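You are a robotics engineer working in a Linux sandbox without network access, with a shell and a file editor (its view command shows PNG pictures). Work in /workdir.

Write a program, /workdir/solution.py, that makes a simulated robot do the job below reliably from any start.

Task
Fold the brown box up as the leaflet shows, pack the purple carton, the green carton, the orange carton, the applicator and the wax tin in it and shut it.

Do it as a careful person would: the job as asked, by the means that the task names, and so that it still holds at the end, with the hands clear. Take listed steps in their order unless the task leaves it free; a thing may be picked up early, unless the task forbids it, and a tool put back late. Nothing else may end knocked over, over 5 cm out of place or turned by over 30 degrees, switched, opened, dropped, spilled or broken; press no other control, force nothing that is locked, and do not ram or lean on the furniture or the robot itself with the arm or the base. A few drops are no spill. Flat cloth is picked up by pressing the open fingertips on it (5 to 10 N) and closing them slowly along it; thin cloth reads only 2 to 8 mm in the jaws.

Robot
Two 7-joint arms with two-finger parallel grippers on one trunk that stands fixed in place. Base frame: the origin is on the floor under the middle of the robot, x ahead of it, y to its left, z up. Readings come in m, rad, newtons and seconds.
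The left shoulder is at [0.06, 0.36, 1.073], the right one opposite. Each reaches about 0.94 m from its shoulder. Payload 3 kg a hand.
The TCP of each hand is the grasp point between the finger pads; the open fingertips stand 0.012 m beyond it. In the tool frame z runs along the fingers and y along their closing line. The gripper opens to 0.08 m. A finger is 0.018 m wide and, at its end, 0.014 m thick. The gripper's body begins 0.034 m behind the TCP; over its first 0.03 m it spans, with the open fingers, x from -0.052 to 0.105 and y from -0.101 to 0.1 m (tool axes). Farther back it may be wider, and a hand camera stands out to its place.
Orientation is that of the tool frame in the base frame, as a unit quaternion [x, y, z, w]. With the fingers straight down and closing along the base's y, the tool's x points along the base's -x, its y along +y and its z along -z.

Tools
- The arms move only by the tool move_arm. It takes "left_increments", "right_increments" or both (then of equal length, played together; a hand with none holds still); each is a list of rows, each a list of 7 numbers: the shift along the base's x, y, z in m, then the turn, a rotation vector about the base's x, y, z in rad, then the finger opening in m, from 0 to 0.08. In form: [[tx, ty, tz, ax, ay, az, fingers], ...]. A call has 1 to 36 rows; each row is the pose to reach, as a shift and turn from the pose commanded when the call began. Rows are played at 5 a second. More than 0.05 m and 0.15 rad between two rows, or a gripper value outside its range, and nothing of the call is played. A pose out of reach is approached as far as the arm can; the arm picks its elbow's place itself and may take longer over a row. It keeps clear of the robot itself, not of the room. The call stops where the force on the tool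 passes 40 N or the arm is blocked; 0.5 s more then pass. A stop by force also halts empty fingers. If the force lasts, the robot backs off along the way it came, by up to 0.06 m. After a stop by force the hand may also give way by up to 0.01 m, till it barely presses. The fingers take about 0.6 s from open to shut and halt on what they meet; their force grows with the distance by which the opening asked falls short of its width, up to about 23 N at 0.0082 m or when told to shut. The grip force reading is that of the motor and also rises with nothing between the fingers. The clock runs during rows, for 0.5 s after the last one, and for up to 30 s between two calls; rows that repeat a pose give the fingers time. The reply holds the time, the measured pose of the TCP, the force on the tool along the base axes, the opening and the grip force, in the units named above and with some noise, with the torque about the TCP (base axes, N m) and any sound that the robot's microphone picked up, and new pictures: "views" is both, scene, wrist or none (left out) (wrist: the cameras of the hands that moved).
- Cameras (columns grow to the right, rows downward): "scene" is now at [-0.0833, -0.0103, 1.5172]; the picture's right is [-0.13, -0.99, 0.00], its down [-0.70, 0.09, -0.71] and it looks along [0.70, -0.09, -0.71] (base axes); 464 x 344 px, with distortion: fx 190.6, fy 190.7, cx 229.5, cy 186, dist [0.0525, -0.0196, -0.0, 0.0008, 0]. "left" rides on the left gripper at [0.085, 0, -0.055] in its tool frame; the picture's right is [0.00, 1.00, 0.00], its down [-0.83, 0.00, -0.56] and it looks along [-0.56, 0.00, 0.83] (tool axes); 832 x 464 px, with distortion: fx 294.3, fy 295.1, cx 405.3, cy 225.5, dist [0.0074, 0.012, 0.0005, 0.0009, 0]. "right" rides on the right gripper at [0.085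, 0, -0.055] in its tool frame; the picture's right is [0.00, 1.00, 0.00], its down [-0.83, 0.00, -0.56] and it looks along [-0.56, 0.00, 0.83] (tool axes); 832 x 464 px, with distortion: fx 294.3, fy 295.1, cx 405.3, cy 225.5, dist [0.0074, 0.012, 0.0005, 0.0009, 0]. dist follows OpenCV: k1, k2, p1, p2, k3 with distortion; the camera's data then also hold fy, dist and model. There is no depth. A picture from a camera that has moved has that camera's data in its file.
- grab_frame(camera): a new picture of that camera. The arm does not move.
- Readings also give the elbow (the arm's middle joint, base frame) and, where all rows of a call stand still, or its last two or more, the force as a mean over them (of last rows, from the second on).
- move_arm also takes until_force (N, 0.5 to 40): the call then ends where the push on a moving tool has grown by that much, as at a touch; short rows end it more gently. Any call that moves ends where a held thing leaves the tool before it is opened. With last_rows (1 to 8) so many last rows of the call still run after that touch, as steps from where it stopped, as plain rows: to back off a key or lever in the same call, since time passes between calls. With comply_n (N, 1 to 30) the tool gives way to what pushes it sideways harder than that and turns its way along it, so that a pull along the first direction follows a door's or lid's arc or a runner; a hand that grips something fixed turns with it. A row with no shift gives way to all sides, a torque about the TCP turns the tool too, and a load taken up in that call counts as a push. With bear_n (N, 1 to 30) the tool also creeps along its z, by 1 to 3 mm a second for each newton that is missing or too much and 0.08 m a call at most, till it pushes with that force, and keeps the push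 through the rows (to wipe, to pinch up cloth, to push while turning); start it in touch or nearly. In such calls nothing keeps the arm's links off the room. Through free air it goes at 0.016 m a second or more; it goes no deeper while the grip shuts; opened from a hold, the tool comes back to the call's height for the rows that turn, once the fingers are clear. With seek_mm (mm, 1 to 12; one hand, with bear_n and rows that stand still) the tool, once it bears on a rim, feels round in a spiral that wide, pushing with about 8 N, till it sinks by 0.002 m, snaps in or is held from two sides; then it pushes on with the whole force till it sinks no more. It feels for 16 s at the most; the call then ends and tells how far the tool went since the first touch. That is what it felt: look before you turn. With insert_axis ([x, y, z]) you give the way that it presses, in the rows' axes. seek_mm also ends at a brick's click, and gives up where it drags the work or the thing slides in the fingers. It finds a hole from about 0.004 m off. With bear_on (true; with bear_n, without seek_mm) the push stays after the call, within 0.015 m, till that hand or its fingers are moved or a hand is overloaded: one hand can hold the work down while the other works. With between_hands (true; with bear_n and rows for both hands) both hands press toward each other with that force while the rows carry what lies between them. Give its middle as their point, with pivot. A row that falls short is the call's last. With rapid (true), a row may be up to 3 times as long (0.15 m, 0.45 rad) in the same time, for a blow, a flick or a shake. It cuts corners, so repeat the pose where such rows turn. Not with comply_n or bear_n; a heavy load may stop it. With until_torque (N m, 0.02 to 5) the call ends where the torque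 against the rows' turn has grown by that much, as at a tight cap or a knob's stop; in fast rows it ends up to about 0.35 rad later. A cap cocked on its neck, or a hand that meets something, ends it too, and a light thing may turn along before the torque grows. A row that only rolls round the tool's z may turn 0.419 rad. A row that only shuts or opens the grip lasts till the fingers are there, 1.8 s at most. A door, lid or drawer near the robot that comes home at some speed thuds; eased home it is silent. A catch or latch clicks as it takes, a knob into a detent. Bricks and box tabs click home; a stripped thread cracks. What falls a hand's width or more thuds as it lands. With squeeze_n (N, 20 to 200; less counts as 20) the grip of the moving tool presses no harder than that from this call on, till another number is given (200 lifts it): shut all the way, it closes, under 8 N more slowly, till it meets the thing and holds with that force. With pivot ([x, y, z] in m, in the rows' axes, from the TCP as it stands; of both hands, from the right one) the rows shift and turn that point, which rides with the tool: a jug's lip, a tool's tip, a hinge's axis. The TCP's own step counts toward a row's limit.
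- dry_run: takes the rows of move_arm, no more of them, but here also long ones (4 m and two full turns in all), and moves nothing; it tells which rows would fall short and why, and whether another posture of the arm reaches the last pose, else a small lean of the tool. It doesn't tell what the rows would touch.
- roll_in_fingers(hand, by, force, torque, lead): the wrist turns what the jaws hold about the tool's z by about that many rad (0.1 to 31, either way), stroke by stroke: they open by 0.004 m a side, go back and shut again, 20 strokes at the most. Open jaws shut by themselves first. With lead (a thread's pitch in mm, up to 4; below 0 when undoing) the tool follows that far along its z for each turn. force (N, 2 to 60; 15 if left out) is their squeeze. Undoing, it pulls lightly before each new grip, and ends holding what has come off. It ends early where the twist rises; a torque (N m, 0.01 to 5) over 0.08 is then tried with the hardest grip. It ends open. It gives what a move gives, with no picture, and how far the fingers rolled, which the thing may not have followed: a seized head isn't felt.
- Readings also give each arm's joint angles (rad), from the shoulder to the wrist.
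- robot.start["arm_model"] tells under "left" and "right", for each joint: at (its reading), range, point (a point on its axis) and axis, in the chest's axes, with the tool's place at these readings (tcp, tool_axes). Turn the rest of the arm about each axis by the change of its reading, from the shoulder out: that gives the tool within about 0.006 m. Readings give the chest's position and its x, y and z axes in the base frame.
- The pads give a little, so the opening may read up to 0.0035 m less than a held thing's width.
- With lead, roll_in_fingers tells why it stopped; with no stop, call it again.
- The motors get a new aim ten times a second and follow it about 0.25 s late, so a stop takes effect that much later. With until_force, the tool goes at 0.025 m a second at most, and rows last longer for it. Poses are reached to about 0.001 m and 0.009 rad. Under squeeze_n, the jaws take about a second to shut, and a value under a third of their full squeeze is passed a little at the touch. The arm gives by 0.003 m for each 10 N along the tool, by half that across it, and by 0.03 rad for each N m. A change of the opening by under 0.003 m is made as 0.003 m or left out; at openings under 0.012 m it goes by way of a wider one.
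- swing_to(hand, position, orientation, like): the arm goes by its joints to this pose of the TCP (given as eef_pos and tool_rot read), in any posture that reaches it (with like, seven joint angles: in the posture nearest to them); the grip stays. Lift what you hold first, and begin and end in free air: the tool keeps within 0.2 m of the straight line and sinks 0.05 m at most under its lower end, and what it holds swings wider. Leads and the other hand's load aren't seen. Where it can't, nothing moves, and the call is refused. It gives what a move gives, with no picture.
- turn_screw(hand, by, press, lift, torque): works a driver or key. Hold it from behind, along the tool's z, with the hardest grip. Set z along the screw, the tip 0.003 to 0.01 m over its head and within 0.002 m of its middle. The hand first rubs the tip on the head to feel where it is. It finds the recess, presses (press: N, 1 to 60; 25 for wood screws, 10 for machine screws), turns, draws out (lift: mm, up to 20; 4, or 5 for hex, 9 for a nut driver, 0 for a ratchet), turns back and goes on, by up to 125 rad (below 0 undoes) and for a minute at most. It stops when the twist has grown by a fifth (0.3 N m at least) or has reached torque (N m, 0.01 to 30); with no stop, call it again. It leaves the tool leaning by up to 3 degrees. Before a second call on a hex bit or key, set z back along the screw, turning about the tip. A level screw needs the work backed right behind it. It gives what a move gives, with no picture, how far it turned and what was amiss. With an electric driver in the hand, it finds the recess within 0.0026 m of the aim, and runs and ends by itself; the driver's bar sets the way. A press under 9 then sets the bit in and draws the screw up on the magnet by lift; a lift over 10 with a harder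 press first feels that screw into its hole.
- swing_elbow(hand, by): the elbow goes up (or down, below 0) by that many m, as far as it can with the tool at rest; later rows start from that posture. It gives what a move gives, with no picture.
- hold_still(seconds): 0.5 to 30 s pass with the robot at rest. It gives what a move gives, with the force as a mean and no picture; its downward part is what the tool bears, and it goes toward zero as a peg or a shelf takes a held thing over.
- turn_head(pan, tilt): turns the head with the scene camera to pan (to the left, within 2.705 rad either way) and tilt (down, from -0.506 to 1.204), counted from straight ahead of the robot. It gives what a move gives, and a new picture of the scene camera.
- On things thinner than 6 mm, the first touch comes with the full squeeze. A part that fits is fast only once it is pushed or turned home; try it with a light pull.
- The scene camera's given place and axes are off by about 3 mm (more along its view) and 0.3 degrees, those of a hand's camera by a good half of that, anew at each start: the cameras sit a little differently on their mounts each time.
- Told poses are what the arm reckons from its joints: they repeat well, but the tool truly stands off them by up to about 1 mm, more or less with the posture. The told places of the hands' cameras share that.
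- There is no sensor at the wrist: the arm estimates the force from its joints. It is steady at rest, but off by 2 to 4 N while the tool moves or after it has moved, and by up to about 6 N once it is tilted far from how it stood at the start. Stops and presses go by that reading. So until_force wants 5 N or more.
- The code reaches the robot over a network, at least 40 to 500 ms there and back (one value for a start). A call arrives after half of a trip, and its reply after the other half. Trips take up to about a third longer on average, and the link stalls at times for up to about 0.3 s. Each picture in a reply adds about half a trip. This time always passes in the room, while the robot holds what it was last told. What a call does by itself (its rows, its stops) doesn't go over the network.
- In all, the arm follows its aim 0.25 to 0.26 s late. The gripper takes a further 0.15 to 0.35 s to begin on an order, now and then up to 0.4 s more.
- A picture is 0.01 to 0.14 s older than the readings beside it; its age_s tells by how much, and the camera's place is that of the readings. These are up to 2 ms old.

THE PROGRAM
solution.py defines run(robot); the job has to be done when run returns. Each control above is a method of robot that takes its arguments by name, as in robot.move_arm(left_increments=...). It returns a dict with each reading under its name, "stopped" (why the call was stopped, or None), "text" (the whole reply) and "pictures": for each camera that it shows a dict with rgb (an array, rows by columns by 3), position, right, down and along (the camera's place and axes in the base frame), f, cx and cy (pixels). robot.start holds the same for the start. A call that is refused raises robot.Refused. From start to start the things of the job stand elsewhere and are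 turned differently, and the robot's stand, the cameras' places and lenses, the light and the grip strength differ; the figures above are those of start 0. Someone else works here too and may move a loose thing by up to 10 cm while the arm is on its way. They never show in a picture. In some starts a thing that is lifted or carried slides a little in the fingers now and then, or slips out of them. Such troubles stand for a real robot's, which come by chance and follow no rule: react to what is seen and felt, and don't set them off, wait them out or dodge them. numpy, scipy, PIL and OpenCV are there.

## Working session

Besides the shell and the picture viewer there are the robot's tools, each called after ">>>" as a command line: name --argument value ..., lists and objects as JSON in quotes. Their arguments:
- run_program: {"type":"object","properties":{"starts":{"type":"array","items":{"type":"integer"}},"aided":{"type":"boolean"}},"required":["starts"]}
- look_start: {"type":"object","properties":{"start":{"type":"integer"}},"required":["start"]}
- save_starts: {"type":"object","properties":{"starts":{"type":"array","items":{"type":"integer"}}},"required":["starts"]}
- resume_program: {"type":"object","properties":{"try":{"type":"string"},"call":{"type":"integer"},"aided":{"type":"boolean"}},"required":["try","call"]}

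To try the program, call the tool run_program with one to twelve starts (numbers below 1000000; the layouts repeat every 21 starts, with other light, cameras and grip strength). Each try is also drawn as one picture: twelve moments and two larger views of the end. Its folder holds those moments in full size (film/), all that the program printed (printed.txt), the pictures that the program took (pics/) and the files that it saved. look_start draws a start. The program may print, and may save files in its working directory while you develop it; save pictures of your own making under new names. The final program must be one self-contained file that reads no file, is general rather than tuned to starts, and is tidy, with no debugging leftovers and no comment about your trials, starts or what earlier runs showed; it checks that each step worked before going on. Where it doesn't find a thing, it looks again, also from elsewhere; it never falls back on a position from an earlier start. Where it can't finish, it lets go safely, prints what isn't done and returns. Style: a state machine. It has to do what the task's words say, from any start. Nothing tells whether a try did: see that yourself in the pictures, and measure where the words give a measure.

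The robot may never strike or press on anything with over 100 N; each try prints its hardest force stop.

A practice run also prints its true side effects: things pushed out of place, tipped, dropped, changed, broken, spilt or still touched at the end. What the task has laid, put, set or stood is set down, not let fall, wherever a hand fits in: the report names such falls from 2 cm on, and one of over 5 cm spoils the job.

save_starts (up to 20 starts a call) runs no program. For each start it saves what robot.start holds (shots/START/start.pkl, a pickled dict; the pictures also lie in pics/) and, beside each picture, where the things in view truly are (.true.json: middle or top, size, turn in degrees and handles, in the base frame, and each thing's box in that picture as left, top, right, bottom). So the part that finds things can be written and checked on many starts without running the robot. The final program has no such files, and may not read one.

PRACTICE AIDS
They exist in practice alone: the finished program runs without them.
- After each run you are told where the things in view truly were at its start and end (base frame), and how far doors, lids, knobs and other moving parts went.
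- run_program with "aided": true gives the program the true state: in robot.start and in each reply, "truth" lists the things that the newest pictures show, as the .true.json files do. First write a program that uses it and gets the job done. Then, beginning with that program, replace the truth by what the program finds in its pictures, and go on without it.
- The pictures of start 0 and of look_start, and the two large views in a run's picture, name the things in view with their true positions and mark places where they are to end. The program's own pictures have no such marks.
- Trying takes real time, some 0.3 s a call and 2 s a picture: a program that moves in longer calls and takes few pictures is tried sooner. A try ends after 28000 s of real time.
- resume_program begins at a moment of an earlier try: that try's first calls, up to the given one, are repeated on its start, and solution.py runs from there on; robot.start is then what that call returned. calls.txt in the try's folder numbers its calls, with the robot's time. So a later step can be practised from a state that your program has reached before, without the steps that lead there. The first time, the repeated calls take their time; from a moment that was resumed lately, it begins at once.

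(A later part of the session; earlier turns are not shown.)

```bash
cd /workdir; cat src/a_geometry.py src/b_arms.py
```

```text
"""Folds a mailer box from its flat blank, packs five goods in it and shuts it.

The job is a state machine (class Job). Each state makes one move (class Hands), looks at the
outcome through the wrist cameras (class Eyes) and picks the next state from what it sees.

Places in the room are in metres. Places on the box are in millimetres, in its own axes: X points
to the side wall nearest the robot, Y to the lid, Z up. Angles are in degrees unless noted.
"""
import collections
import contextlib
import enum
import functools
import math
import re

import cv2
import numpy as np
from scipy.spatial.transform import Rotation as Rot

LEFT, RIGHT = 'left', 'right'
OTHER = {LEFT: RIGHT, RIGHT: LEFT}
UP = np.array([0.0, 0.0, 1.0])
TABLE = 0.74        # height of the table top
TIP = 0.012         # from the TCP to the fingertips
CARD = 3.0          # thickness of the card, mm
REACH = 0.712       # longest usable stretch of an arm
SHOULDER = {LEFT: np.array([0.06, 0.36, 1.073]), RIGHT: np.array([0.06, -0.36, 1.073])}
WRIST_MIDDLE = {LEFT: -1.45, RIGHT: 1.3}    # middle of each hand's range of turn, rad


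class Setback(Exception):
    """A move or a look went wrong; the state may be tried again."""


# ---------------------------------------------------------------------------- geometry

def sind(angle):
    return math.sin(math.radians(angle))


def cosd(angle):
    return math.cos(math.radians(angle))


def tand(angle):
    return math.tan(math.radians(angle))


def atand(y, x):
    return math.degrees(math.atan2(y, x))


def wrap(angle, period=2 * math.pi):
    return (angle + period / 2) % period - period / 2


def unit(v):
    return np.asarray(v, float) / np.linalg.norm(v)


def turn_about(axis, angle):
    return Rot.from_rotvec(np.asarray(axis, float) * math.radians(angle))


def tool_turn(fingers, camera):
    """Orientation with the fingers along one direction and the hand's camera towards another."""
    z = unit(fingers)
    y = unit(np.cross(z, camera))
    return Rot.from_matrix(np.column_stack([np.cross(y, z), y, z]))


def stretch(hand, tip, turn):
    """How far the arm must stretch to put its fingertips at this pose."""
    z = turn.apply(UP)
    span = tip - 0.219 * z - SHOULDER[hand]
    along = span @ z
    return math.hypot(along, np.linalg.norm(span - along * z) - 0.088)


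def hand_yaw(hand, turn):
    """The hand's turn about the vertical, unwrapped to the range of its wrist, rad."""
    back, z = turn.apply([-1, 0, 0]), turn.apply(UP)
    axis = np.cross(z, -UP)
    if np.linalg.norm(axis) > 1e-6:
        back = Rot.from_rotvec(unit(axis) * math.atan2(np.linalg.norm(axis), -z[2])).apply(back)
    return WRIST_MIDDLE[hand] + wrap(math.atan2(back[1], back[0]) - WRIST_MIDDLE[hand])


def leaned(pose, axis, angle, pivot=0.0):
    """The pose tilted about an axis through the point that lies pivot above the fingertips."""
    tilt = turn_about(axis, angle)
    return (pose[0] + UP * pivot - tilt.apply(UP * pivot), tilt * pose[1], *pose[2:])


def lean_needed(hand, poses, axis, pivot=0.0):
    """The least tilt that brings all these poses within reach."""
    for angle in range(40):
        if all(stretch(hand, *leaned(p, axis, angle, pivot)[:2]) <= REACH for p in poses):
            break
    return angle


# ---------------------------------------------------------------------------- the box

Panel = collections.namedtuple('Panel', 'parent hinge outward outline')


def mirrored(half):
    return half + [(-x, y) for x, y in reversed(half)]


def blank_panels():
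    """The panels as they lie in the flat blank. Each outline begins and ends at the hinge."""
    panels = {
        'base': Panel(None, (0, 0), (0, 0), mirrored([(101.5, -91.5), (101.5, 91.5)])),
        'front': Panel('base', (0, -91.5), (0, -1), mirrored([(103, -91.5), (103, -144.5)])),
        'ridge': Panel('front', (0, -144.5), (0, -1), mirrored([(98.6, -144.5), (98.6, -151.5)])),
        'inner': Panel('ridge', (0, -151.5), (0, -1), mirrored(
            [(98.6, -151.5), (96, -202.7), (74, -202.7), (73, -205.7), (42, -205.7), (41, -202.7)])),
        'back': Panel('base', (0, 91.5), (0, 1), mirrored([(101.5, 91.5), (101.5, 144.5)])),
        'lid': Panel('back', (0, 144.5), (0, 1), mirrored([(97, 144.5), (97, 317)])),
        'flap': Panel('lid', (0, 317), (0, 1), mirrored([(93, 317), (81, 362)])),
    }
    side = [(101.5, -88.5), (154.5, -88.5), (154.5, 88.5), (101.5, 88.5)]
    ear = [(104.5, 88.5), (104.5, 148.5), (142.5, 148.5), (152.5, 128.5), (152.5, 88.5)]
    wing = [(97, 151.5), (108, 154), (120, 163), (133, 181.5), (142, 200), (142, 294.5), (97, 310.5)]
    for name, sx in (('near', 1), ('far', -1)):
        panels[f'{name} side'] = Panel('base', (sx * 101.5, 0), (sx, 0), [(sx * x, y) for x, y in side])
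        panels[f'{name} wing'] = Panel('lid', (sx * 97, 255), (sx, 0), [(sx * x, y) for x, y in wing])
        for end, sy in (('front', -1), ('back', 1)):
            panels[f'{name} {end} ear'] = Panel(
                f'{name} side', (sx * 128, sy * 88.5), (0, sy), [(sx * x, sy * y) for x, y in ear])
    return panels


PANELS = blank_panels()
HINGED = list(PANELS)[1:]
SIDES = ['near side', 'far side']
FRONT_EARS = ['far front ear', 'near front ear']
BACK_EARS = ['near back ear', 'far back ear']
WINGS = ['near wing', 'far wing']


class Box:
    """Where the box stands and how far each panel is folded. The yaw is in rad."""

    def __init__(self, x, y, yaw, folds=None):
        self.origin = np.array([x, y, TABLE])
        self.yaw = yaw
        self.turn = Rot.from_euler('z', yaw)
        self.folds = dict(folds or dict.fromkeys(HINGED, 0.0))

    def point(self, x, y, z):
        return self.origin + self.turn.apply([x, y, z]) / 1000

    def way(self, x, y, z):
        return self.turn.apply([x, y, z])

    def local(self, point):
        return self.turn.inv().apply(np.asarray(point) - self.origin) * 1000

    def holds(self, point):
        """Whether the point lies over the box's floor."""
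        x, y, _ = self.local(point)
        return abs(x) < 100 and abs(y) < 88

    def lid_point(self, back, lid, x, along, below=0.0):
        """A point of the lid, given the folds of the back wall and of the lid."""
        slope = back + lid
        return self.point(x, 91.5 + 53 * cosd(back) + along * cosd(slope) - below * sind(slope),
                          1.5 + 53 * sind(back) + along * sind(slope) + below * cosd(slope))

    def top(self):
        """The height of the box's highest point."""
        frames = panel_frames(self.folds)
        return TABLE + max((np.array(PANELS[name].outline) @ turn[0, 2, :2] + shift[0, 2]).max()
                           for name, (turn, shift) in frames.items()) / 1000


def panel_frames(folds):
    """The turns and shifts that take each panel from the flat blank to the folded box.

    A fold may be an array of angles; all turns and shifts are stacks.
    """
    frames = {'base': (np.eye(3)[None], np.zeros((1, 3)))}
    for name in HINGED:
        panel = PANELS[name]
        pivot = np.array([*panel.hinge, CARD / 2])
        fold = Rot.from_rotvec(np.outer(np.radians(folds[name]), np.cross([*panel.outward, 0], UP))).as_matrix()
        turn, shift = frames[panel.parent]
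        frames[name] = (turn @ fold, shift + (turn @ (pivot - fold @ pivot)[..., None])[..., 0])
    return frames


class Crease:
    """The upright plane across a crease that lies on the table: mm outward from it and mm up."""

    WIDTH = {'near side': 53, 'far side': 53, 'near wing': 45, 'far wing': 45, 'flap': 45,
             'ridge': 58.5, 'front': 53}

    def __init__(self, box, name, x=0.0):
        panel = PANELS[name]
        self.origin = box.point(panel.hinge[0] + x, panel.hinge[1], 0)
        self.outward = box.way(*panel.outward, 0)
        self.along = box.way(abs(panel.outward[1]), abs(panel.outward[0]), 0)
        self.width = self.WIDTH[name]
        self.fold = box.folds[name] + (box.folds['inner'] if name == 'ridge' else 0)

    def point(self, out, up):
        return self.origin + (self.outward * out + UP * up) / 1000

    def local(self, point):
        return np.array([(point - self.origin) @ self.outward, point[2] - TABLE]) * 1000

    def turn(self, roll):
        """A hand that closes across the crease, its outer finger raised by the roll."""
        return tool_turn(sind(roll) * self.outward - cosd(roll) * UP, self.along)

    def stance(self, inset, roll, gap, height=CARD):
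        """The pose whose inner finger stands so far inside the crease."""
        half = gap / 2 + 9
        return self.point(half * cosd(roll) - inset, height + half * sind(roll)), self.turn(roll)

    def edge_in_hand(self, inset, fold, roll):
        """The panel's edge as seen from the inner fingertip: across the jaws and up the fingers."""
        out = inset + self.width * cosd(fold) + 1.5 * sind(fold)
        up = self.width * sind(fold) - 1.5 * cosd(fold) - 1.5
        return out * cosd(roll) + up * sind(roll), up * cosd(roll) - out * sind(roll)

    def gap_at(self, inset, fold, roll):
        """The opening at which the outer finger touches the panel."""
        if fold < 90 + roll:
            return self.edge_in_hand(inset, fold, roll)[0] - 9
        return (inset * sind(fold) + 1.5 + 1.5 * cosd(fold)) / sind(fold - roll) - 9

    def inset_for(self, roll):
        """The inset at which the outer finger of the open hand touches the panel's edge."""
        return (89 / cosd(roll) - self.width * cosd(self.fold) - 1.5 * sind(self.fold)
                - (self.width * sind(self.fold) - CARD) * tand(roll))


# ---------------------------------------------------------------------------- the arms

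class Arms:
    """Moves the fingertips along waypoints (tip, turn[, opening in mm]) and keeps the readings."""

    TRAVEL_HEIGHT = 0.87

    def __init__(self, robot):
        self.robot = robot
        self.reply = robot.start
        self.clicks = 0
        self.opening = {h: min(80.0, self.gap(h)) for h in (LEFT, RIGHT)}
        self.aim = {h: self.pose(h) for h in (LEFT, RIGHT)}

    def pose(self, hand):
        turn = Rot.from_quat(self.reply[hand + '_tool_rot'])
        return np.array(self.reply[hand + '_eef_pos']) + turn.apply(UP * TIP), turn

    def tip(self, hand):
        return self.pose(hand)[0]

    def force(self, hand):
        return np.array(self.reply[hand + '_force'])

    def gap(self, hand):
        return 1000 * self.reply[hand + '_opening']

    def grip(self, hand):
        return self.reply[hand + '_gripper_force']

    def sync(self, hand):
        self.aim[hand] = self.pose(hand)

    @staticmethod
    def increments(start, poses):
        """The rows of move_arm that lead from start through the poses."""
        tcp = start[0] - start[1].apply(UP * TIP)
        return [[*(tip - turn.apply(UP * TIP) - tcp), *(turn * start[1].inv()).as_rotvec(), gap / 1000]
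                for tip, turn, gap in poses]

    def call(self, rows, **options):
        """One move_arm. Tells whether it ran to its end."""
        rows = {h + '_increments': np.array(r, float).tolist() for h, r in rows.items()}
        try:
            self.reply = self.robot.move_arm(**rows, views='none', **options)
        except self.robot.Refused as refusal:
            raise Setback(f'a move was refused: {refusal}') from refusal
        self.clicks += self.reply['text'].count('click')
        return not self.reply['stopped']

    def interpolate(self, hand, waypoints, step):
        """Poses close enough for rows, turning the way round that the wrist allows."""
        (tip0, turn0), gap = self.aim[hand], self.opening[hand]
        poses = []
        for tip, turn, *opening in waypoints:
            gap = opening[0] if opening else gap
            yaw0, yaw = hand_yaw(hand, turn0), hand_yaw(hand, turn)
            lean0, lean = turn0 * Rot.from_euler('z', yaw0), turn * Rot.from_euler('z', yaw)
            tilt = (lean * lean0.inv()).as_rotvec()
            rows = max(np.linalg.norm(tip - tip0) / step, (np.linalg.norm(tilt) + abs(yaw - yaw0)) / 0.13)
            for s in np.linspace(0, 1, max(1, math.ceil(rows - 1e-6)) + 1)[1:]:
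                between = Rot.from_rotvec(tilt * s) * lean0 * Rot.from_euler('z', -yaw0 - (yaw - yaw0) * s)
                poses.append((tip0 + (tip - tip0) * s, between, gap))
            tip0, turn0 = tip, turn
        return poses

    def follow(self, waypoints, step=0.04, laden=False, **options):
        """Plays the waypoints of one or both hands. Tells whether the hands got there.

        Card that slips off a finger stops a call too; only a laden hand stays stopped then.
        """
        paths = {h: self.interpolate(h, w, step) for h, w in waypoints.items()}
        count = max(len(path) for path in paths.values())
        for path in paths.values():
            path += [path[-1]] * (count - len(path))
        first = 0
        while first < count:
            end = first + 1
            while end < min(count, first + 36) and all(
                    (path[end][1] * self.aim[h][1].inv()).magnitude() < 2.8 for h, path in paths.items()):
                end += 1
            done = self.call({h: self.increments(self.aim[h], path[first:end]) for h, path in paths.items()},
                             **options)
            if not done and not laden and 'held thing' in self.reply['stopped']:
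                first = min(end - 1, first + int(re.search(r'row (\d+)', self.reply['stopped'])[1]) - 1)
                for hand in paths:
                    self.sync(hand)
                continue
            for hand, path in paths.items():
                self.aim[hand], self.opening[hand] = path[end - 1][:2], path[end - 1][2]
            if not (done and all(self.arrived(hand) for hand in paths)):
                for hand in paths:
                    self.sync(hand)
                return False
            first = end
        return True

    def arrived(self, hand):
        (tip, turn), (aim, aim_turn) = self.pose(hand), self.aim[hand]
        give = 0.006 + 0.0007 * np.linalg.norm(self.force(hand))
        return np.linalg.norm(tip - aim) < give and (turn * aim_turn.inv()).magnitude() < 0.08

    def move(self, hand, *waypoints, **options):
        return self.follow({hand: waypoints}, **options)

    def must(self, hand, *waypoints, **options):
        if not self.move(hand, *waypoints, **options):
            raise Setback(f"the {hand} hand did not arrive ({self.reply['stopped'] or 'out of reach'})")
        return True

    def shift(self, hand, by, *opening, **options):
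        tip, turn = self.aim[hand]
        return self.move(hand, (tip + by, turn, *opening), **options)

    def set_jaws(self, hand, opening):
        return self.shift(hand, np.zeros(3), opening)

    def rows(self, hand, rows, **options):
        """Plays rows that count from the pose last commanded, as moves in contact need."""
        done = self.call({hand: rows}, **options)
        self.sync(hand)
        self.opening[hand] = 1000 * rows[-1][6]
        return done

    def nudge(self, hand, shifts, **options):
        return self.rows(hand, [[*by, 0, 0, 0, self.opening[hand] / 1000] for by in shifts], **options)

    def route(self, hand, tip, turn, opening, height=TRAVEL_HEIGHT):
        """Waypoints up, across and down."""
        self.sync(hand)
        here, here_turn = self.aim[hand]
        rise = [(np.array([*here[:2], height]), here_turn)] if here[2] < height - 0.005 else []
        return rise + [(np.array([*tip[:2], max(height, tip[2])]), turn, opening), (tip, turn)]

    def travel(self, hand, tip, turn, opening, height=TRAVEL_HEIGHT):
        self.must(hand, *self.route(hand, tip, turn, opening, height))

    def park(self, hand):
        """Takes the hand up and out to its own side, clear of the other arm and of the view."""
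        aside = np.array([0, 1.0 if hand == LEFT else -1.0, 0])
        place = np.array([0.48, 0.40 if hand == LEFT else -0.60, 1.0])
        for last in (False, True):
            self.sync(hand)
            tip, turn = self.aim[hand]
            if np.linalg.norm(tip - place) < 0.01:
                return
            risen = np.array([*tip[:2], max(tip[2], 0.86)])
            away = risen + 0.3 * (place - risen)
            if not (self.must if last else self.move)(hand, (risen, turn), (away, turn), (place, tool_turn(-UP, aside), 80)):
                self.shift(OTHER[hand], 0.05 * (UP - aside))

    def wait(self, seconds):
        self.reply = self.robot.hold_still(seconds=seconds)

    def picture(self, camera):
        return self.robot.grab_frame(camera=camera)['pictures'][camera]
```

```bash
cd /workdir; cat src/d_hands.py
```

```text
# ---------------------------------------------------------------------------- folding moves

def widest_roll(gap):
    """The roll at which the palm of a hand standing on its inner finger nears the table."""
    overhang = 94 - gap / 2
    return math.degrees(math.acos(4 / math.hypot(46, overhang))) - atand(overhang, 46)


def plan_bend(crease, most, overhang):
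    """The inset and the (roll, gap, opening asked) rows that bend a panel by rolling and closing."""
    fold = crease.fold
    for roll in np.arange(-20 if overhang else -1 if fold < 9 else 0.5, 26):
        inset = crease.inset_for(roll)
        hooked = crease.edge_in_hand(inset, fold, roll)[1]
        if hooked < 23:
            break
    asked = 76.9 if overhang or fold >= 22 else 74 if fold < 9 else 75.4
    gap, rows = 80, [(roll, 79, asked)] * 3
    while roll + 2.5 < widest_roll(gap) - 1 and fold < most:
        roll += 2.5
        while crease.edge_in_hand(inset, fold, roll)[1] < hooked and fold < 90 + roll:
            fold += 0.25
        gap = crease.gap_at(inset, fold, roll)
        asked = gap - 3 if gap <= asked - 0.05 else asked
        rows.append((roll, gap - 1, asked))
    if hooked > 18:
        while fold < min(most, 104 + roll) and gap > 17:
            gap -= 3.05
            roll = min(roll, widest_roll(gap - 2))
            while crease.gap_at(inset, fold, roll) > gap and fold < most:
                fold += 0.25
            rows.append((roll, gap - 1, gap - 3))
        rows += plan_tip_push(inset, fold, most, roll, gap, rows[-1][2], 5)
    return inset, rows[0][0], rows


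def plan_overfold(crease, most):
    """The same for a standing panel that is to be pushed over and down."""
    for first_roll in range(24, 0, -1):
        inset = crease.inset_for(first_roll)
        if crease.edge_in_hand(inset, crease.fold, first_roll)[1] > 20:
            break
    fold, roll, gap, rows = crease.fold, first_roll, 80, []
    while fold < 90 + roll:
        gap -= 3.05
        roll = min(roll + 2, widest_roll(gap - 2) - 1)
        while crease.gap_at(inset, fold, roll) > gap and fold < most:
            fold += 0.25
        rows.append((roll, gap - 1, gap - 2))
    return inset, first_roll, rows + plan_tip_push(inset, fold, most, roll, gap, gap - 2, 4)


def plan_tip_push(inset, fold, most, roll, gap, asked, step):
    """Rows in which the outer fingertip follows one spot of the panel over the crease."""
    radius, rows = (gap + 9) * sind(roll) / sind(fold), []
    while fold < most:
        fold = min(most, fold + step)
        out = inset + radius * cosd(fold) + 1.5 * sind(fold)
        up = radius * sind(fold) - 1.5 * cosd(fold) - 1.5
        gap = math.hypot(out, up) - 9
        asked = gap - 2 if gap <= asked - 1.05 else asked
        rows.append((atand(up, out), gap, asked))
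    return rows


Hold = collections.namedtuple('Hold', 'hand spot camera opening lean')
FRONT_HOLD = Hold(LEFT, (65, -155), (1, 0), 66, 0)
HOLDS = {'near side': Hold(RIGHT, (-40, 20), (-1, 0), 80, 0), 'far side': FRONT_HOLD,
         'near back ear': FRONT_HOLD, 'far back ear': FRONT_HOLD,
         'far front ear': Hold(LEFT, (68, -188), (0, -1), 30, 14),
         'near front ear': Hold(RIGHT, (0, 170), (0, 1), 80, 0)}


class Hands:
    """The moves that fold the box. Each starts and ends with the fingers clear of the card."""

    SINK = 0.45     # mm that an arm's aim must sink for each newton of push
    SWAY = 0.1      # mm that a pressing fingertip strays forward for each newton
    DENT = 0.45     # mm that the card gives under a touch
    DWELL = 5       # s for which a fold is held; it then keeps 0.6 of its angle

    def __init__(self, arms):
        self.arms = arms
        self.holder = LEFT
        self.clicked = False    # whether the front wall's tabs were heard to click into their slots

    # ---- one finger holds the sheet down, the other folds the panel beyond the crease

    def roll_of(self, crease):
        return math.degrees(math.asin(self.arms.pose(RIGHT)[1].apply(UP) @ crease.outward))

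    def height_of(self, crease, across):
        """The height of the point that lies across mm outward of the right fingertips' middle."""
        return crease.local(self.arms.tip(RIGHT))[1] + across * sind(self.roll_of(crease))

    def press_down(self, crease, roll, gap, height, force, extra_roll):
        """Sinks the inner finger onto the sheet until it pushes with about that force."""
        shares = np.minimum(1, np.arange(1, 9) / 7)
        extra_roll += 0.07 * force - 0.5 * crease.outward[0]
        bottom = CARD - self.SINK * force
        poses = [(*crease.stance(s, roll + s * extra_roll, gap, height + s * (bottom - height)), gap) for s in shares]
        rows = np.array(self.arms.increments(crease.stance(0, roll, gap, height), poses))
        rows[:, 0] -= self.SWAY * force * shares / 1000
        return self.arms.rows(RIGHT, rows)

    def pry(self, crease):
        """Cracks a flat crease: the outer finger pinches the panel's edge and rolls it up."""
        arms, inset, force = self.arms, 9, 19
        gap = crease.width + inset - 9
        roll = -math.degrees(3.9 / (gap + 9))
        arms.travel(RIGHT, *crease.stance(inset + 16, roll, gap, 14), gap)
        arms.move(RIGHT, crease.stance(inset + 16, roll, gap, 2), step=0.001, until_force=5)
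        table = self.height_of(crease, gap / 2 + 9) - CARD + self.DENT
        arms.must(RIGHT, crease.stance(inset + 16, roll, gap, table + 10), crease.stance(inset - 5, roll, gap, table + 10),
                  crease.stance(inset - 5, roll, gap, table + 5.6), step=0.006)
        arms.move(RIGHT, crease.stance(inset + 2, roll, gap, table + 5.1), step=0.002)
        if self.press_down(crease, roll, gap, CARD + 1.2, force, 0.6) and self.level(crease, gap, table, force):
            asked = gap
            for squeeze in (4.8, 3.1, 3.1):
                asked -= squeeze
                if not arms.rows(RIGHT, [[*(-0.0005 * crease.outward), 0, 0, 0, asked / 1000]] * 3) or arms.grip(RIGHT) > 6:
                    break
            gap = arms.gap(RIGHT)
            poses = [(*crease.stance(r * inset / 520, r, gap - min(3, r / 10) * inset / 26), asked)
                     for r in np.linspace(1.25, widest_roll(gap) + 3.5, 14)]
            if not arms.reply['stopped']:
                arms.rows(RIGHT, arms.increments(crease.stance(0, 0, gap), poses))
        self.step_off(crease)

    def level(self, crease, gap, table, force):
        """Trims roll and push until the outer finger just grazes the table."""
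        for _ in range(3):
            roll, lack = self.roll_of(crease), force - self.arms.force(RIGHT)[2]
            high = self.height_of(crease, gap / 2) - table - 0.1
            if abs(high) < 0.2 and abs(lack) < 4:
                break
            poses = [(*crease.stance(0, roll - s * math.degrees(high / (gap + 9)), gap, CARD - 0.4 * lack * s), gap)
                     for s in (0.33, 0.67, 1)]
            if not self.arms.rows(RIGHT, self.arms.increments(crease.stance(0, roll, gap), poses)):
                return False
        return True

    def bend(self, crease, most, overhang=False):
        """Bends a panel whose edge is off the table, up to the given fold."""
        self.stroke(crease, *plan_bend(crease, most, overhang), force=20)

    def overfold(self, crease, most):
        """Folds a standing panel nearly flat onto the sheet, so that it stays upright."""
        self.stroke(crease, *plan_overfold(crease, most), force=18)

    def stroke(self, crease, inset, roll, rows, force):
        arms = self.arms
        tip, turn = crease.stance(inset - 4, roll, 80, 4.8)
        arms.must(RIGHT, *arms.route(RIGHT, tip - turn.apply(UP * 0.035), turn, 80), (tip - turn.apply(UP * 0.006), turn))
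        arms.move(RIGHT, (tip, turn), crease.stance(inset + 1.5, roll, 80, 4.8), step=0.002)
        going = self.press_down(crease, roll, 80, self.height_of(crease, -49), force, 0)
        for _ in range(2):
            lack = force - arms.force(RIGHT)[2]
            if going and abs(lack) >= 3:
                going = arms.nudge(RIGHT, [-UP * 0.0004 * lack * s for s in (0.33, 0.67, 1)])
        start = crease.stance(0, roll, 80)
        while rows and going:
            poses = [(*crease.stance(0, r, gap), asked) for r, gap, asked in rows[:36]]
            going = arms.rows(RIGHT, arms.increments(start, poses))
            start, rows = poses[-1], rows[36:]
        self.step_off(crease)

    def step_off(self, crease):
        """Takes the weight off the inner finger, opens outward and withdraws."""
        arms = self.arms
        rise = min(0.011, 0.003 + 0.0004 * max(arms.force(RIGHT)[2], 0))
        free = arms.tip(RIGHT)[2] + 0.003
        for _ in range(3):
            if arms.nudge(RIGHT, [UP * rise / 2, UP * rise]) or arms.tip(RIGHT)[2] > free:
                break
        tip, turn = arms.pose(RIGHT)
        across, gap = turn.apply([0, 1, 0]), arms.gap(RIGHT)
        across *= np.sign(across @ crease.outward)
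        path = [(tip + across * (g - gap) / 2000, turn, g) for g in np.linspace(gap, 80, 2 + int((80 - gap) / 10))[1:]]
        back = path[-1][0] - turn.apply(UP * 0.03)
        away = [(back, turn, 80), (back + UP * 0.05, crease.turn(0))]
        if not arms.move(RIGHT, *path, *away):
            arms.must(RIGHT, path[-1], *away)

    def carry(self, box, goal):
        """Slides the box to the goal by its near side wall."""
        arms, fold = self.arms, box.folds['near side']

        def grip_at(place, radius):
            crease = Crease(place, 'near side')
            return crease.point(radius * cosd(fold), 1.5 + radius * sind(fold)), crease.turn(fold - 90)

        arms.travel(RIGHT, *grip_at(box, 75), 30)
        arms.must(RIGHT, grip_at(box, 33), step=0.015)
        arms.set_jaws(RIGHT, 0)
        arms.move(RIGHT, grip_at(goal, 33), step=0.012)
        arms.set_jaws(RIGHT, 30)
        arms.must(RIGHT, grip_at(goal, 80), step=0.02)

    # ---- one hand keeps the box still

    def press_sheet(self, box, hold):
        """Presses the flat sheet on the table with both fingertips, and keeps pressing."""
        arms, force, hand, camera = self.arms, 18, hold.hand, box.way(*hold.camera, 0)
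        turn = tool_turn(-UP * cosd(hold.lean) - camera * sind(hold.lean), camera)
        arms.travel(hand, box.point(*hold.spot, 14), turn, hold.opening)
        arms.must(hand, (box.point(*hold.spot, 4.5 + 9 * sind(hold.lean)), turn), step=0.003)
        push = np.array([-self.SWAY * force, 0, -1.5 - 0.42 * force]) / 1000
        arms.nudge(hand, [push * s for s in np.linspace(0.125, 1, 8)])
        self.keep_pressing(hand, force)

    def press_back_ears(self, box):
        """The right palm bears on the back ears, which keeps the sides upright and the box still."""
        turn = tool_turn(-UP, box.way(0, 1, 0))
        self.arms.travel(RIGHT, box.point(0, 117, 18), turn, 30)
        self.arms.move(RIGHT, (box.point(0, 117, 0), turn), step=0.002)
        self.keep_pressing(RIGHT, 16)

    def keep_pressing(self, hand, force):
        self.holder = hand
        if not self.arms.nudge(hand, [np.zeros(3)] * 4, bear_n=force, bear_on=True):
            raise Setback(f'the {hand} hand could not hold the box down')

    def stop_pressing(self, hand):
        self.arms.nudge(hand, [UP * z for z in (0.005, 0.012, 0.04, 0.08)])

    def grip_near_side(self, box, y, pitch):
        arms, turn = self.arms, tool_turn(box.way(0, sind(pitch), -cosd(pitch)), box.way(0, -1, 0))
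        tip, self.holder = box.point(101.5, y, 8 + pitch), LEFT
        arms.travel(LEFT, tip - turn.apply(UP * 0.05), turn, 30)
        arms.must(LEFT, (tip, turn), step=0.02)
        arms.set_jaws(LEFT, 0)
        arms.shift(LEFT, -UP * 0.0015)

    def release_near_side(self):
        tip, turn = self.arms.aim[LEFT]
        self.arms.must(LEFT, *[(tip + UP * 0.0015, turn, 30)] * 3, (tip - turn.apply(UP * 0.05), turn), step=0.02)

    # ---- the sides

    def push_side(self, hand, box, side, most):
        """Closed fingers fold a side wall over, so far that it springs back to upright."""
        arms, crease, lean = self.arms, Crease(box, side), 24 if hand == LEFT else 0
        turn = tool_turn(-sind(lean) * crease.outward - cosd(lean) * UP, crease.outward)

        def pushing(fold, clear=0.0):
            radius, down = (np.interp(fold + lean, [85, 95], ends) for ends in ([53, 44], [9, 0]))
            out = radius * cosd(fold) + 1.5 * sind(fold) + 9 * cosd(lean) - down * sind(lean)
            up = 1.5 + radius * sind(fold) - 1.5 * cosd(fold) - 9 * sind(lean) - down * cosd(lean)
            return crease.point(out + clear, max(up, 12)) + box.way(0, -0.062, 0), turn

        folds = np.linspace(crease.fold, most, 30)
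        path, axis = [pushing(crease.fold, 12), *map(pushing, folds)], turn.apply([1, 0, 0])
        sway = np.clip(lean_needed(hand, path, axis), 17, 20) if hand == LEFT else 0
        beside, *path = (leaned(pose, axis, sway) for pose in path)
        arms.travel(hand, *beside, 0, height=0.85)
        arms.move(hand, *path)
        arms.wait(self.DWELL)
        reached = folds[np.argmin([np.linalg.norm(arms.tip(hand) - tip) for tip, _ in path])]
        back = [leaned(pushing(fold), axis, sway) for fold in np.linspace(reached, 0.6 * reached - 20, 7)[1:]]
        arms.must(hand, *back, (back[-1][0] + crease.outward * 0.008 + UP * 0.02, back[-1][1]))

    # ---- the ears

    def sweep_ear(self, hand, box, ear, most):
        """The outer finger folds the ear in while the inner one keeps the side wall from tipping."""
        arms, (sx, sy) = self.arms, np.sign(PANELS[ear].hinge)
        side, camera = box.folds[PANELS[ear].parent], -1 if ear == 'far front ear' else 1

        def pose(x, y, swing):
            turn = tool_turn(-UP, box.way(camera * cosd(swing), -camera * sx * sy * sind(swing), 0))
            upright, axis = (box.point(sx * x, sy * y, 16), turn), box.way(0, 1, 0)
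            return leaned(upright, axis, lean_needed(hand, [upright], axis, 0.028), 0.028)

        def backed(swing):
            return pose(85 + 8 * min(1, (42 - swing) / 25) + 47 * sind(swing), 38 + 47 * cosd(swing), swing)

        def pushing(fold, clear=0.0):
            off = 9 * abs(cosd(fold)) + 7 * abs(sind(fold)) + 1.5 + clear
            x = 101.5 + 20 * cosd(side + 6 * cosd(fold)) - 42 * sind(fold) + off * cosd(fold)
            return pose(x, 41.5 + 42 * cosd(fold) + off * sind(fold), 0)

        arms.travel(hand, *backed(42), 80, height=0.85)
        arms.must(hand, *map(backed, np.linspace(42, -8, 14)), *map(pushing, np.linspace(52, most, 13)))
        arms.wait(self.DWELL)
        rest = 0.6 * most - 10
        tip, turn = pushing(rest, 4)
        arms.must(hand, *map(pushing, np.linspace(most - 15, rest, 4)), (tip, turn), (tip + UP * 0.09, turn))

    def tuck_ear(self, box, ear):
        """Closed fingers fold a back ear on, until it stays out of the back wall's way."""
        sx, turn = np.sign(PANELS[ear].hinge[0]), tool_turn(-UP, box.way(0, 1, 0))

        def pushing(fold, z=30):
            off = 14 * abs(cosd(fold)) + 9 * abs(sind(fold)) + 1.5
            x, y = 101.5 - 38 * sind(fold) + off * cosd(fold), 88.5 + 38 * cosd(fold) + off * sind(fold)
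            return box.point(sx * x, y, z), turn

        start = box.folds[ear] - 18
        self.arms.travel(RIGHT, *pushing(start), 0, height=0.84)
        self.arms.must(RIGHT, *map(pushing, np.linspace(start, 146, 18)))
        self.arms.wait(self.DWELL)
        self.arms.must(RIGHT, *map(pushing, np.linspace(134, 76, 6)), pushing(76, 85))

    # ---- the front wall

    FRONT_X = 45    # where along the front wall the left hand works

    def pull_front(self, box):
        """Cracks the front wall's crease by pulling at the standing inner wall."""
        arms, crease = self.arms, Crease(box, 'front', self.FRONT_X)
        slope = sum(box.folds[name] for name in ('front', 'ridge', 'inner'))

        def grip_at(fold, slope, along=39):
            return (crease.point(53 * cosd(fold) + along * cosd(slope), 1.5 + 53 * sind(fold) + along * sind(slope)),
                    crease.turn(slope - 90))

        pull = [grip_at(f, np.interp(f, [crease.fold, max(50, crease.fold + 10)], [slope, 100]))
                for f in np.linspace(crease.fold, 80, 20)]
        pull += [grip_at(f, 68 + 0.4 * f) for f in np.linspace(70, 42, 4)]
        path = [grip_at(crease.fold, slope, 85), *pull, grip_at(42, 84.8, 85)]
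        lean = lean_needed(LEFT, path, box.way(0, 1, 0))
        above, *pull, away = (leaned(pose, box.way(0, 1, 0), lean) for pose in path)
        arms.travel(LEFT, *above, 40, height=0.88)
        arms.must(LEFT, pull[0], step=0.02)
        arms.set_jaws(LEFT, 0)
        arms.move(LEFT, *pull[1:])
        arms.must(LEFT, *[(*arms.aim[LEFT], 40)] * 3, away)

    def roll_front(self, box):
        """Stands the front wall up, rolls the inner wall over the ears and pinches its tabs home."""
        arms, crease, axis = self.arms, Crease(box, 'front', self.FRONT_X), box.way(0, 1, 0)
        slope = sum(box.folds[name] for name in ('front', 'ridge', 'inner'))

        def inner_at(out, up, roll, gap):
            return crease.point(out + gap / 2 * cosd(roll), up + gap / 2 * sind(roll)), crease.turn(roll), gap

        def outer_at(roll, gap, asked):
            return crease.point(2 - gap / 2 * cosd(roll), 14 - gap / 2 * sind(roll)), crease.turn(roll), asked

        def pushing(fold, slope, roll, gap):
            back = 14 * np.clip((190 + roll - slope) / 20, 0, 1)
            return inner_at(53 * cosd(fold) + 34 * cosd(slope) + 1.5 * sind(slope) + back * cosd(roll),
                            1.5 + 53 * sind(fold) + 34 * sind(slope) - 1.5 * cosd(slope) + back * sind(roll), roll, gap)

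        over = [pushing(crease.fold + (85 - crease.fold) * s, slope + (125 - slope) * s, -22 - 20 * s, 50)
                for s in np.linspace(0, 1, 8)]
        over += [pushing(86, 140, -42, 56), pushing(88, 155, -42, 52)]
        over += [inner_at(*p) for p in ((-34, 62, -40, 48), (-36, 54, -36, 46), (-35, 46, -28, 41), (-31, 36, -15, 34),
                                        (-25, 29, -5, 27), (-19, 25, 0, 21))]
        wide, pinched, wrung = outer_at(8, 24, 24), outer_at(8, 15, 0), outer_at(-14, 12, 0)
        lean = lean_needed(LEFT, [*over, wide, pinched, wrung], axis, 0.04)
        *over, wide, pinched, wrung = (leaned(p, axis, lean, 0.04) for p in (*over, wide, pinched, wrung))
        clicks = arms.clicks
        if crease.fold > 80:
            arms.travel(LEFT, wide[0] - wide[1].apply(UP * 0.07), wide[1], 60)
            arms.must(LEFT, (*wide[:2], 60), step=0.008)
        else:
            self.press_back_ears(box)
            arms.travel(LEFT, over[0][0] + crease.outward * 0.012, *over[0][1:], height=0.89)
            arms.must(LEFT, *over, step=0.005)
            self.stop_pressing(RIGHT)
        arms.move(LEFT, wide, step=0.003)
        for _ in range(8):
            for pose, step in ((pinched, 0.003), (wrung, 0.001), (wide, 0.003)):
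                arms.move(LEFT, pose, step=step)
            if arms.clicks > clicks:
                break
        arms.set_jaws(LEFT, 40)
        arms.shift(LEFT, -arms.aim[LEFT][1].apply(UP * 0.08))
        self.clicked = arms.clicks > clicks

    def press_ridge(self, box):
        """Presses the tabs to the bottom of their slots. Gives the ridge's height, mm."""
        turn = tool_turn(-UP, box.way(1, 0, 0))
        self.arms.travel(RIGHT, box.point(0, -76, 66), turn, 0)
        self.arms.move(RIGHT, (box.point(0, -76, 45), turn), step=0.001)
        height = box.local(self.arms.tip(RIGHT))[2]
        self.arms.must(RIGHT, (box.point(0, -76, 90), turn), step=0.01)
        return height

    # ---- the back wall and the lid

    def lift_lid(self, box):
        """Cracks the back wall's crease by lifting the lid at its flap."""
        arms, flap = self.arms, box.folds['flap']

        def grip_at(fold, along=20):
            slope = fold + flap
            return (box.lid_point(fold, 0, -35, 172.5 + along * cosd(flap), along * sind(flap)),
                    tool_turn(box.way(0, -cosd(slope), -sind(slope)), box.way(-1, 0, 0)))

        arms.travel(RIGHT, *grip_at(box.folds['back'], 70), 30)
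        arms.must(RIGHT, grip_at(box.folds['back']), step=0.02)
        arms.set_jaws(RIGHT, 0)
        arms.move(RIGHT, *map(grip_at, np.linspace(box.folds['back'], 60, 20)[1:]))
        arms.move(RIGHT, *map(grip_at, np.linspace(52, 16, 6)))
        arms.must(RIGHT, *[(*arms.aim[RIGHT], 30)] * 3, grip_at(16, 70))

    @staticmethod
    def behind_lid(box, slope, x, gap):
        """Fingers that push the lid up from behind."""
        pitch = np.clip((75 - slope) * 0.35, 0, 18)
        turn = tool_turn(box.way(0, -sind(pitch), -cosd(pitch)), box.way(0, 1, 0))
        if slope < 90:
            return box.lid_point(slope, 0, x, 174, -1.5) + turn.apply([0.009, 0, 0.014]), turn, gap
        return box.lid_point(90, slope - 90, x, 160, -1.5) + turn.apply([0.009, 0, 0]), turn, gap

    def get_behind_lid(self, box, x, gap):
        slope = box.folds['back'] + box.folds['lid']
        tip, turn, _ = self.behind_lid(box, slope, x, gap)
        self.arms.travel(RIGHT, tip + box.way(0, 0.015, -0.004), turn, gap, height=max(0.95, tip[2] + 0.06))
        return slope

    def raise_back(self, box):
        """Pushes the back wall upright once; the lid then rests high enough to be shut later."""
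        slope = self.get_behind_lid(box, 0, 60)
        self.arms.move(RIGHT, *(self.behind_lid(box, s, 0, 60) for s in np.linspace(slope, 100, 26)))
        tip, turn, _ = self.behind_lid(box, 42, 0, 60)
        tip += box.way(0, 0.015, 0)
        self.arms.must(RIGHT, *(self.behind_lid(box, s, 0, 60) for s in np.linspace(100, 42, 10)),
                       (tip, turn), (tip + UP * 0.09, turn))

    @staticmethod
    def astride_lid(box, slope, x):
        """The right hand with one fingertip on the lid and the other's corner at x, by the far wing."""
        gap, gape = 66, 180 - slope
        dy = min(31.5 / max(sind(gape), 0.01), gap * cosd(20)) * np.clip((slope - 92) / 28, 0, 1)
        dx = math.sqrt(gap ** 2 - dy ** 2)
        along = np.interp(slope, [90, 120], [160, 150 - dy * cosd(gape)])
        flank = np.array([dy, -dx, 0]) / gap
        middle = np.array([-dx, -dy, 0]) / 2 - 9 * flank
        return (box.lid_point(90, slope - 90, x + dx, along, -1.5) + box.way(*middle) / 1000,
                tool_turn(-UP, box.way(*-flank)), gap)

    @staticmethod
    def beside_wing(box, slope, x):
        """The slanted left fingers with their tips' edge at x, by the near wing."""
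        turn = tool_turn(box.way(-sind(55), 0, -cosd(55)), UP)
        return box.lid_point(90, slope - 90, x, 145, 28) - turn.apply([0.009, 0, 0]), turn, 0

    def shut_lid(self, box):
        """Swings the lid over, squeezes both wings in between the sides and pushes the lid home."""
        arms = self.arms

        def both(slopes, xs):
            steps = list(np.broadcast(slopes, xs))
            return arms.follow({RIGHT: [self.astride_lid(box, s, -x) for s, x in steps],
                                LEFT: [self.beside_wing(box, s, x) for s, x in steps]})

        self.grip_near_side(box, -55, 24)
        slope = self.get_behind_lid(box, -95, 66)
        arms.must(RIGHT, *(self.behind_lid(box, s, -95, 66) for s in np.linspace(slope, 89.9, 14)),
                  *(self.astride_lid(box, s, -130) for s in np.linspace(92, 128, 13)))
        self.release_near_side()
        tip, turn = arms.aim[LEFT]
        beside, slanted, _ = self.beside_wing(box, 128, 160)
        arms.must(LEFT, (tip + box.way(0.06, -0.02, 0.01), turn, 0), (beside + box.way(0.01, -0.02, -0.01), slanted),
                  (beside, slanted), self.beside_wing(box, 128, 130))
        self.note('ready')
        both(128, np.linspace(130, 94, 10))
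        self.note('squeezed')
        both(np.linspace(130, 153, 12), 94)
        self.note('down')
        both(153, np.linspace(94, 116, 5))
        self.note('let go')
        for slopes in np.linspace(154.5, 180, 18).reshape(3, 6):
            if not arms.move(RIGHT, *(self.astride_lid(box, s, -116) for s in slopes)) or arms.force(RIGHT)[2] > 12:
                break
        self.note('home')
        arms.shift(RIGHT, UP * 0.03, step=0.005)
        arms.shift(LEFT, box.way(0.05, 0, 0.03))
        arms.shift(RIGHT, UP * 0.1)

    def press_lid(self, box):
        """Presses the lid home and holds it there until its creases have set. Gives its height, mm."""
        arms, turn = self.arms, tool_turn(-UP, box.way(0, 1, 0))
        arms.travel(RIGHT, np.array([*box.point(0, -60, 0)[:2], box.top() + 0.012]), turn, 80, height=box.top() + 0.06)
        arms.move(RIGHT, (box.point(0, -60, 50), turn), step=0.002, until_force=10)
        arms.wait(self.DWELL)
        height = box.local(arms.tip(RIGHT))[2]
        arms.shift(RIGHT, UP * 0.06, step=0.006)
        return height

    def retreat(self):
        """Lets go of whatever the hands touch and takes them up."""
        arms = self.arms
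        for hand in (OTHER[self.holder], self.holder):
            if arms.tip(hand)[2] < TABLE + 0.24:
                arms.nudge(hand, [UP * 0.002, UP * 0.004])
                tip, turn = arms.pose(hand)
                opening = min(80, arms.gap(hand) + 16)
                back = tip - turn.apply(UP * 0.04)
                arms.move(hand, *[(tip, turn, opening)] * 3, (back, turn), (back + UP * 0.06, turn), step=0.015)

    def note(self, tag):
        pass
```

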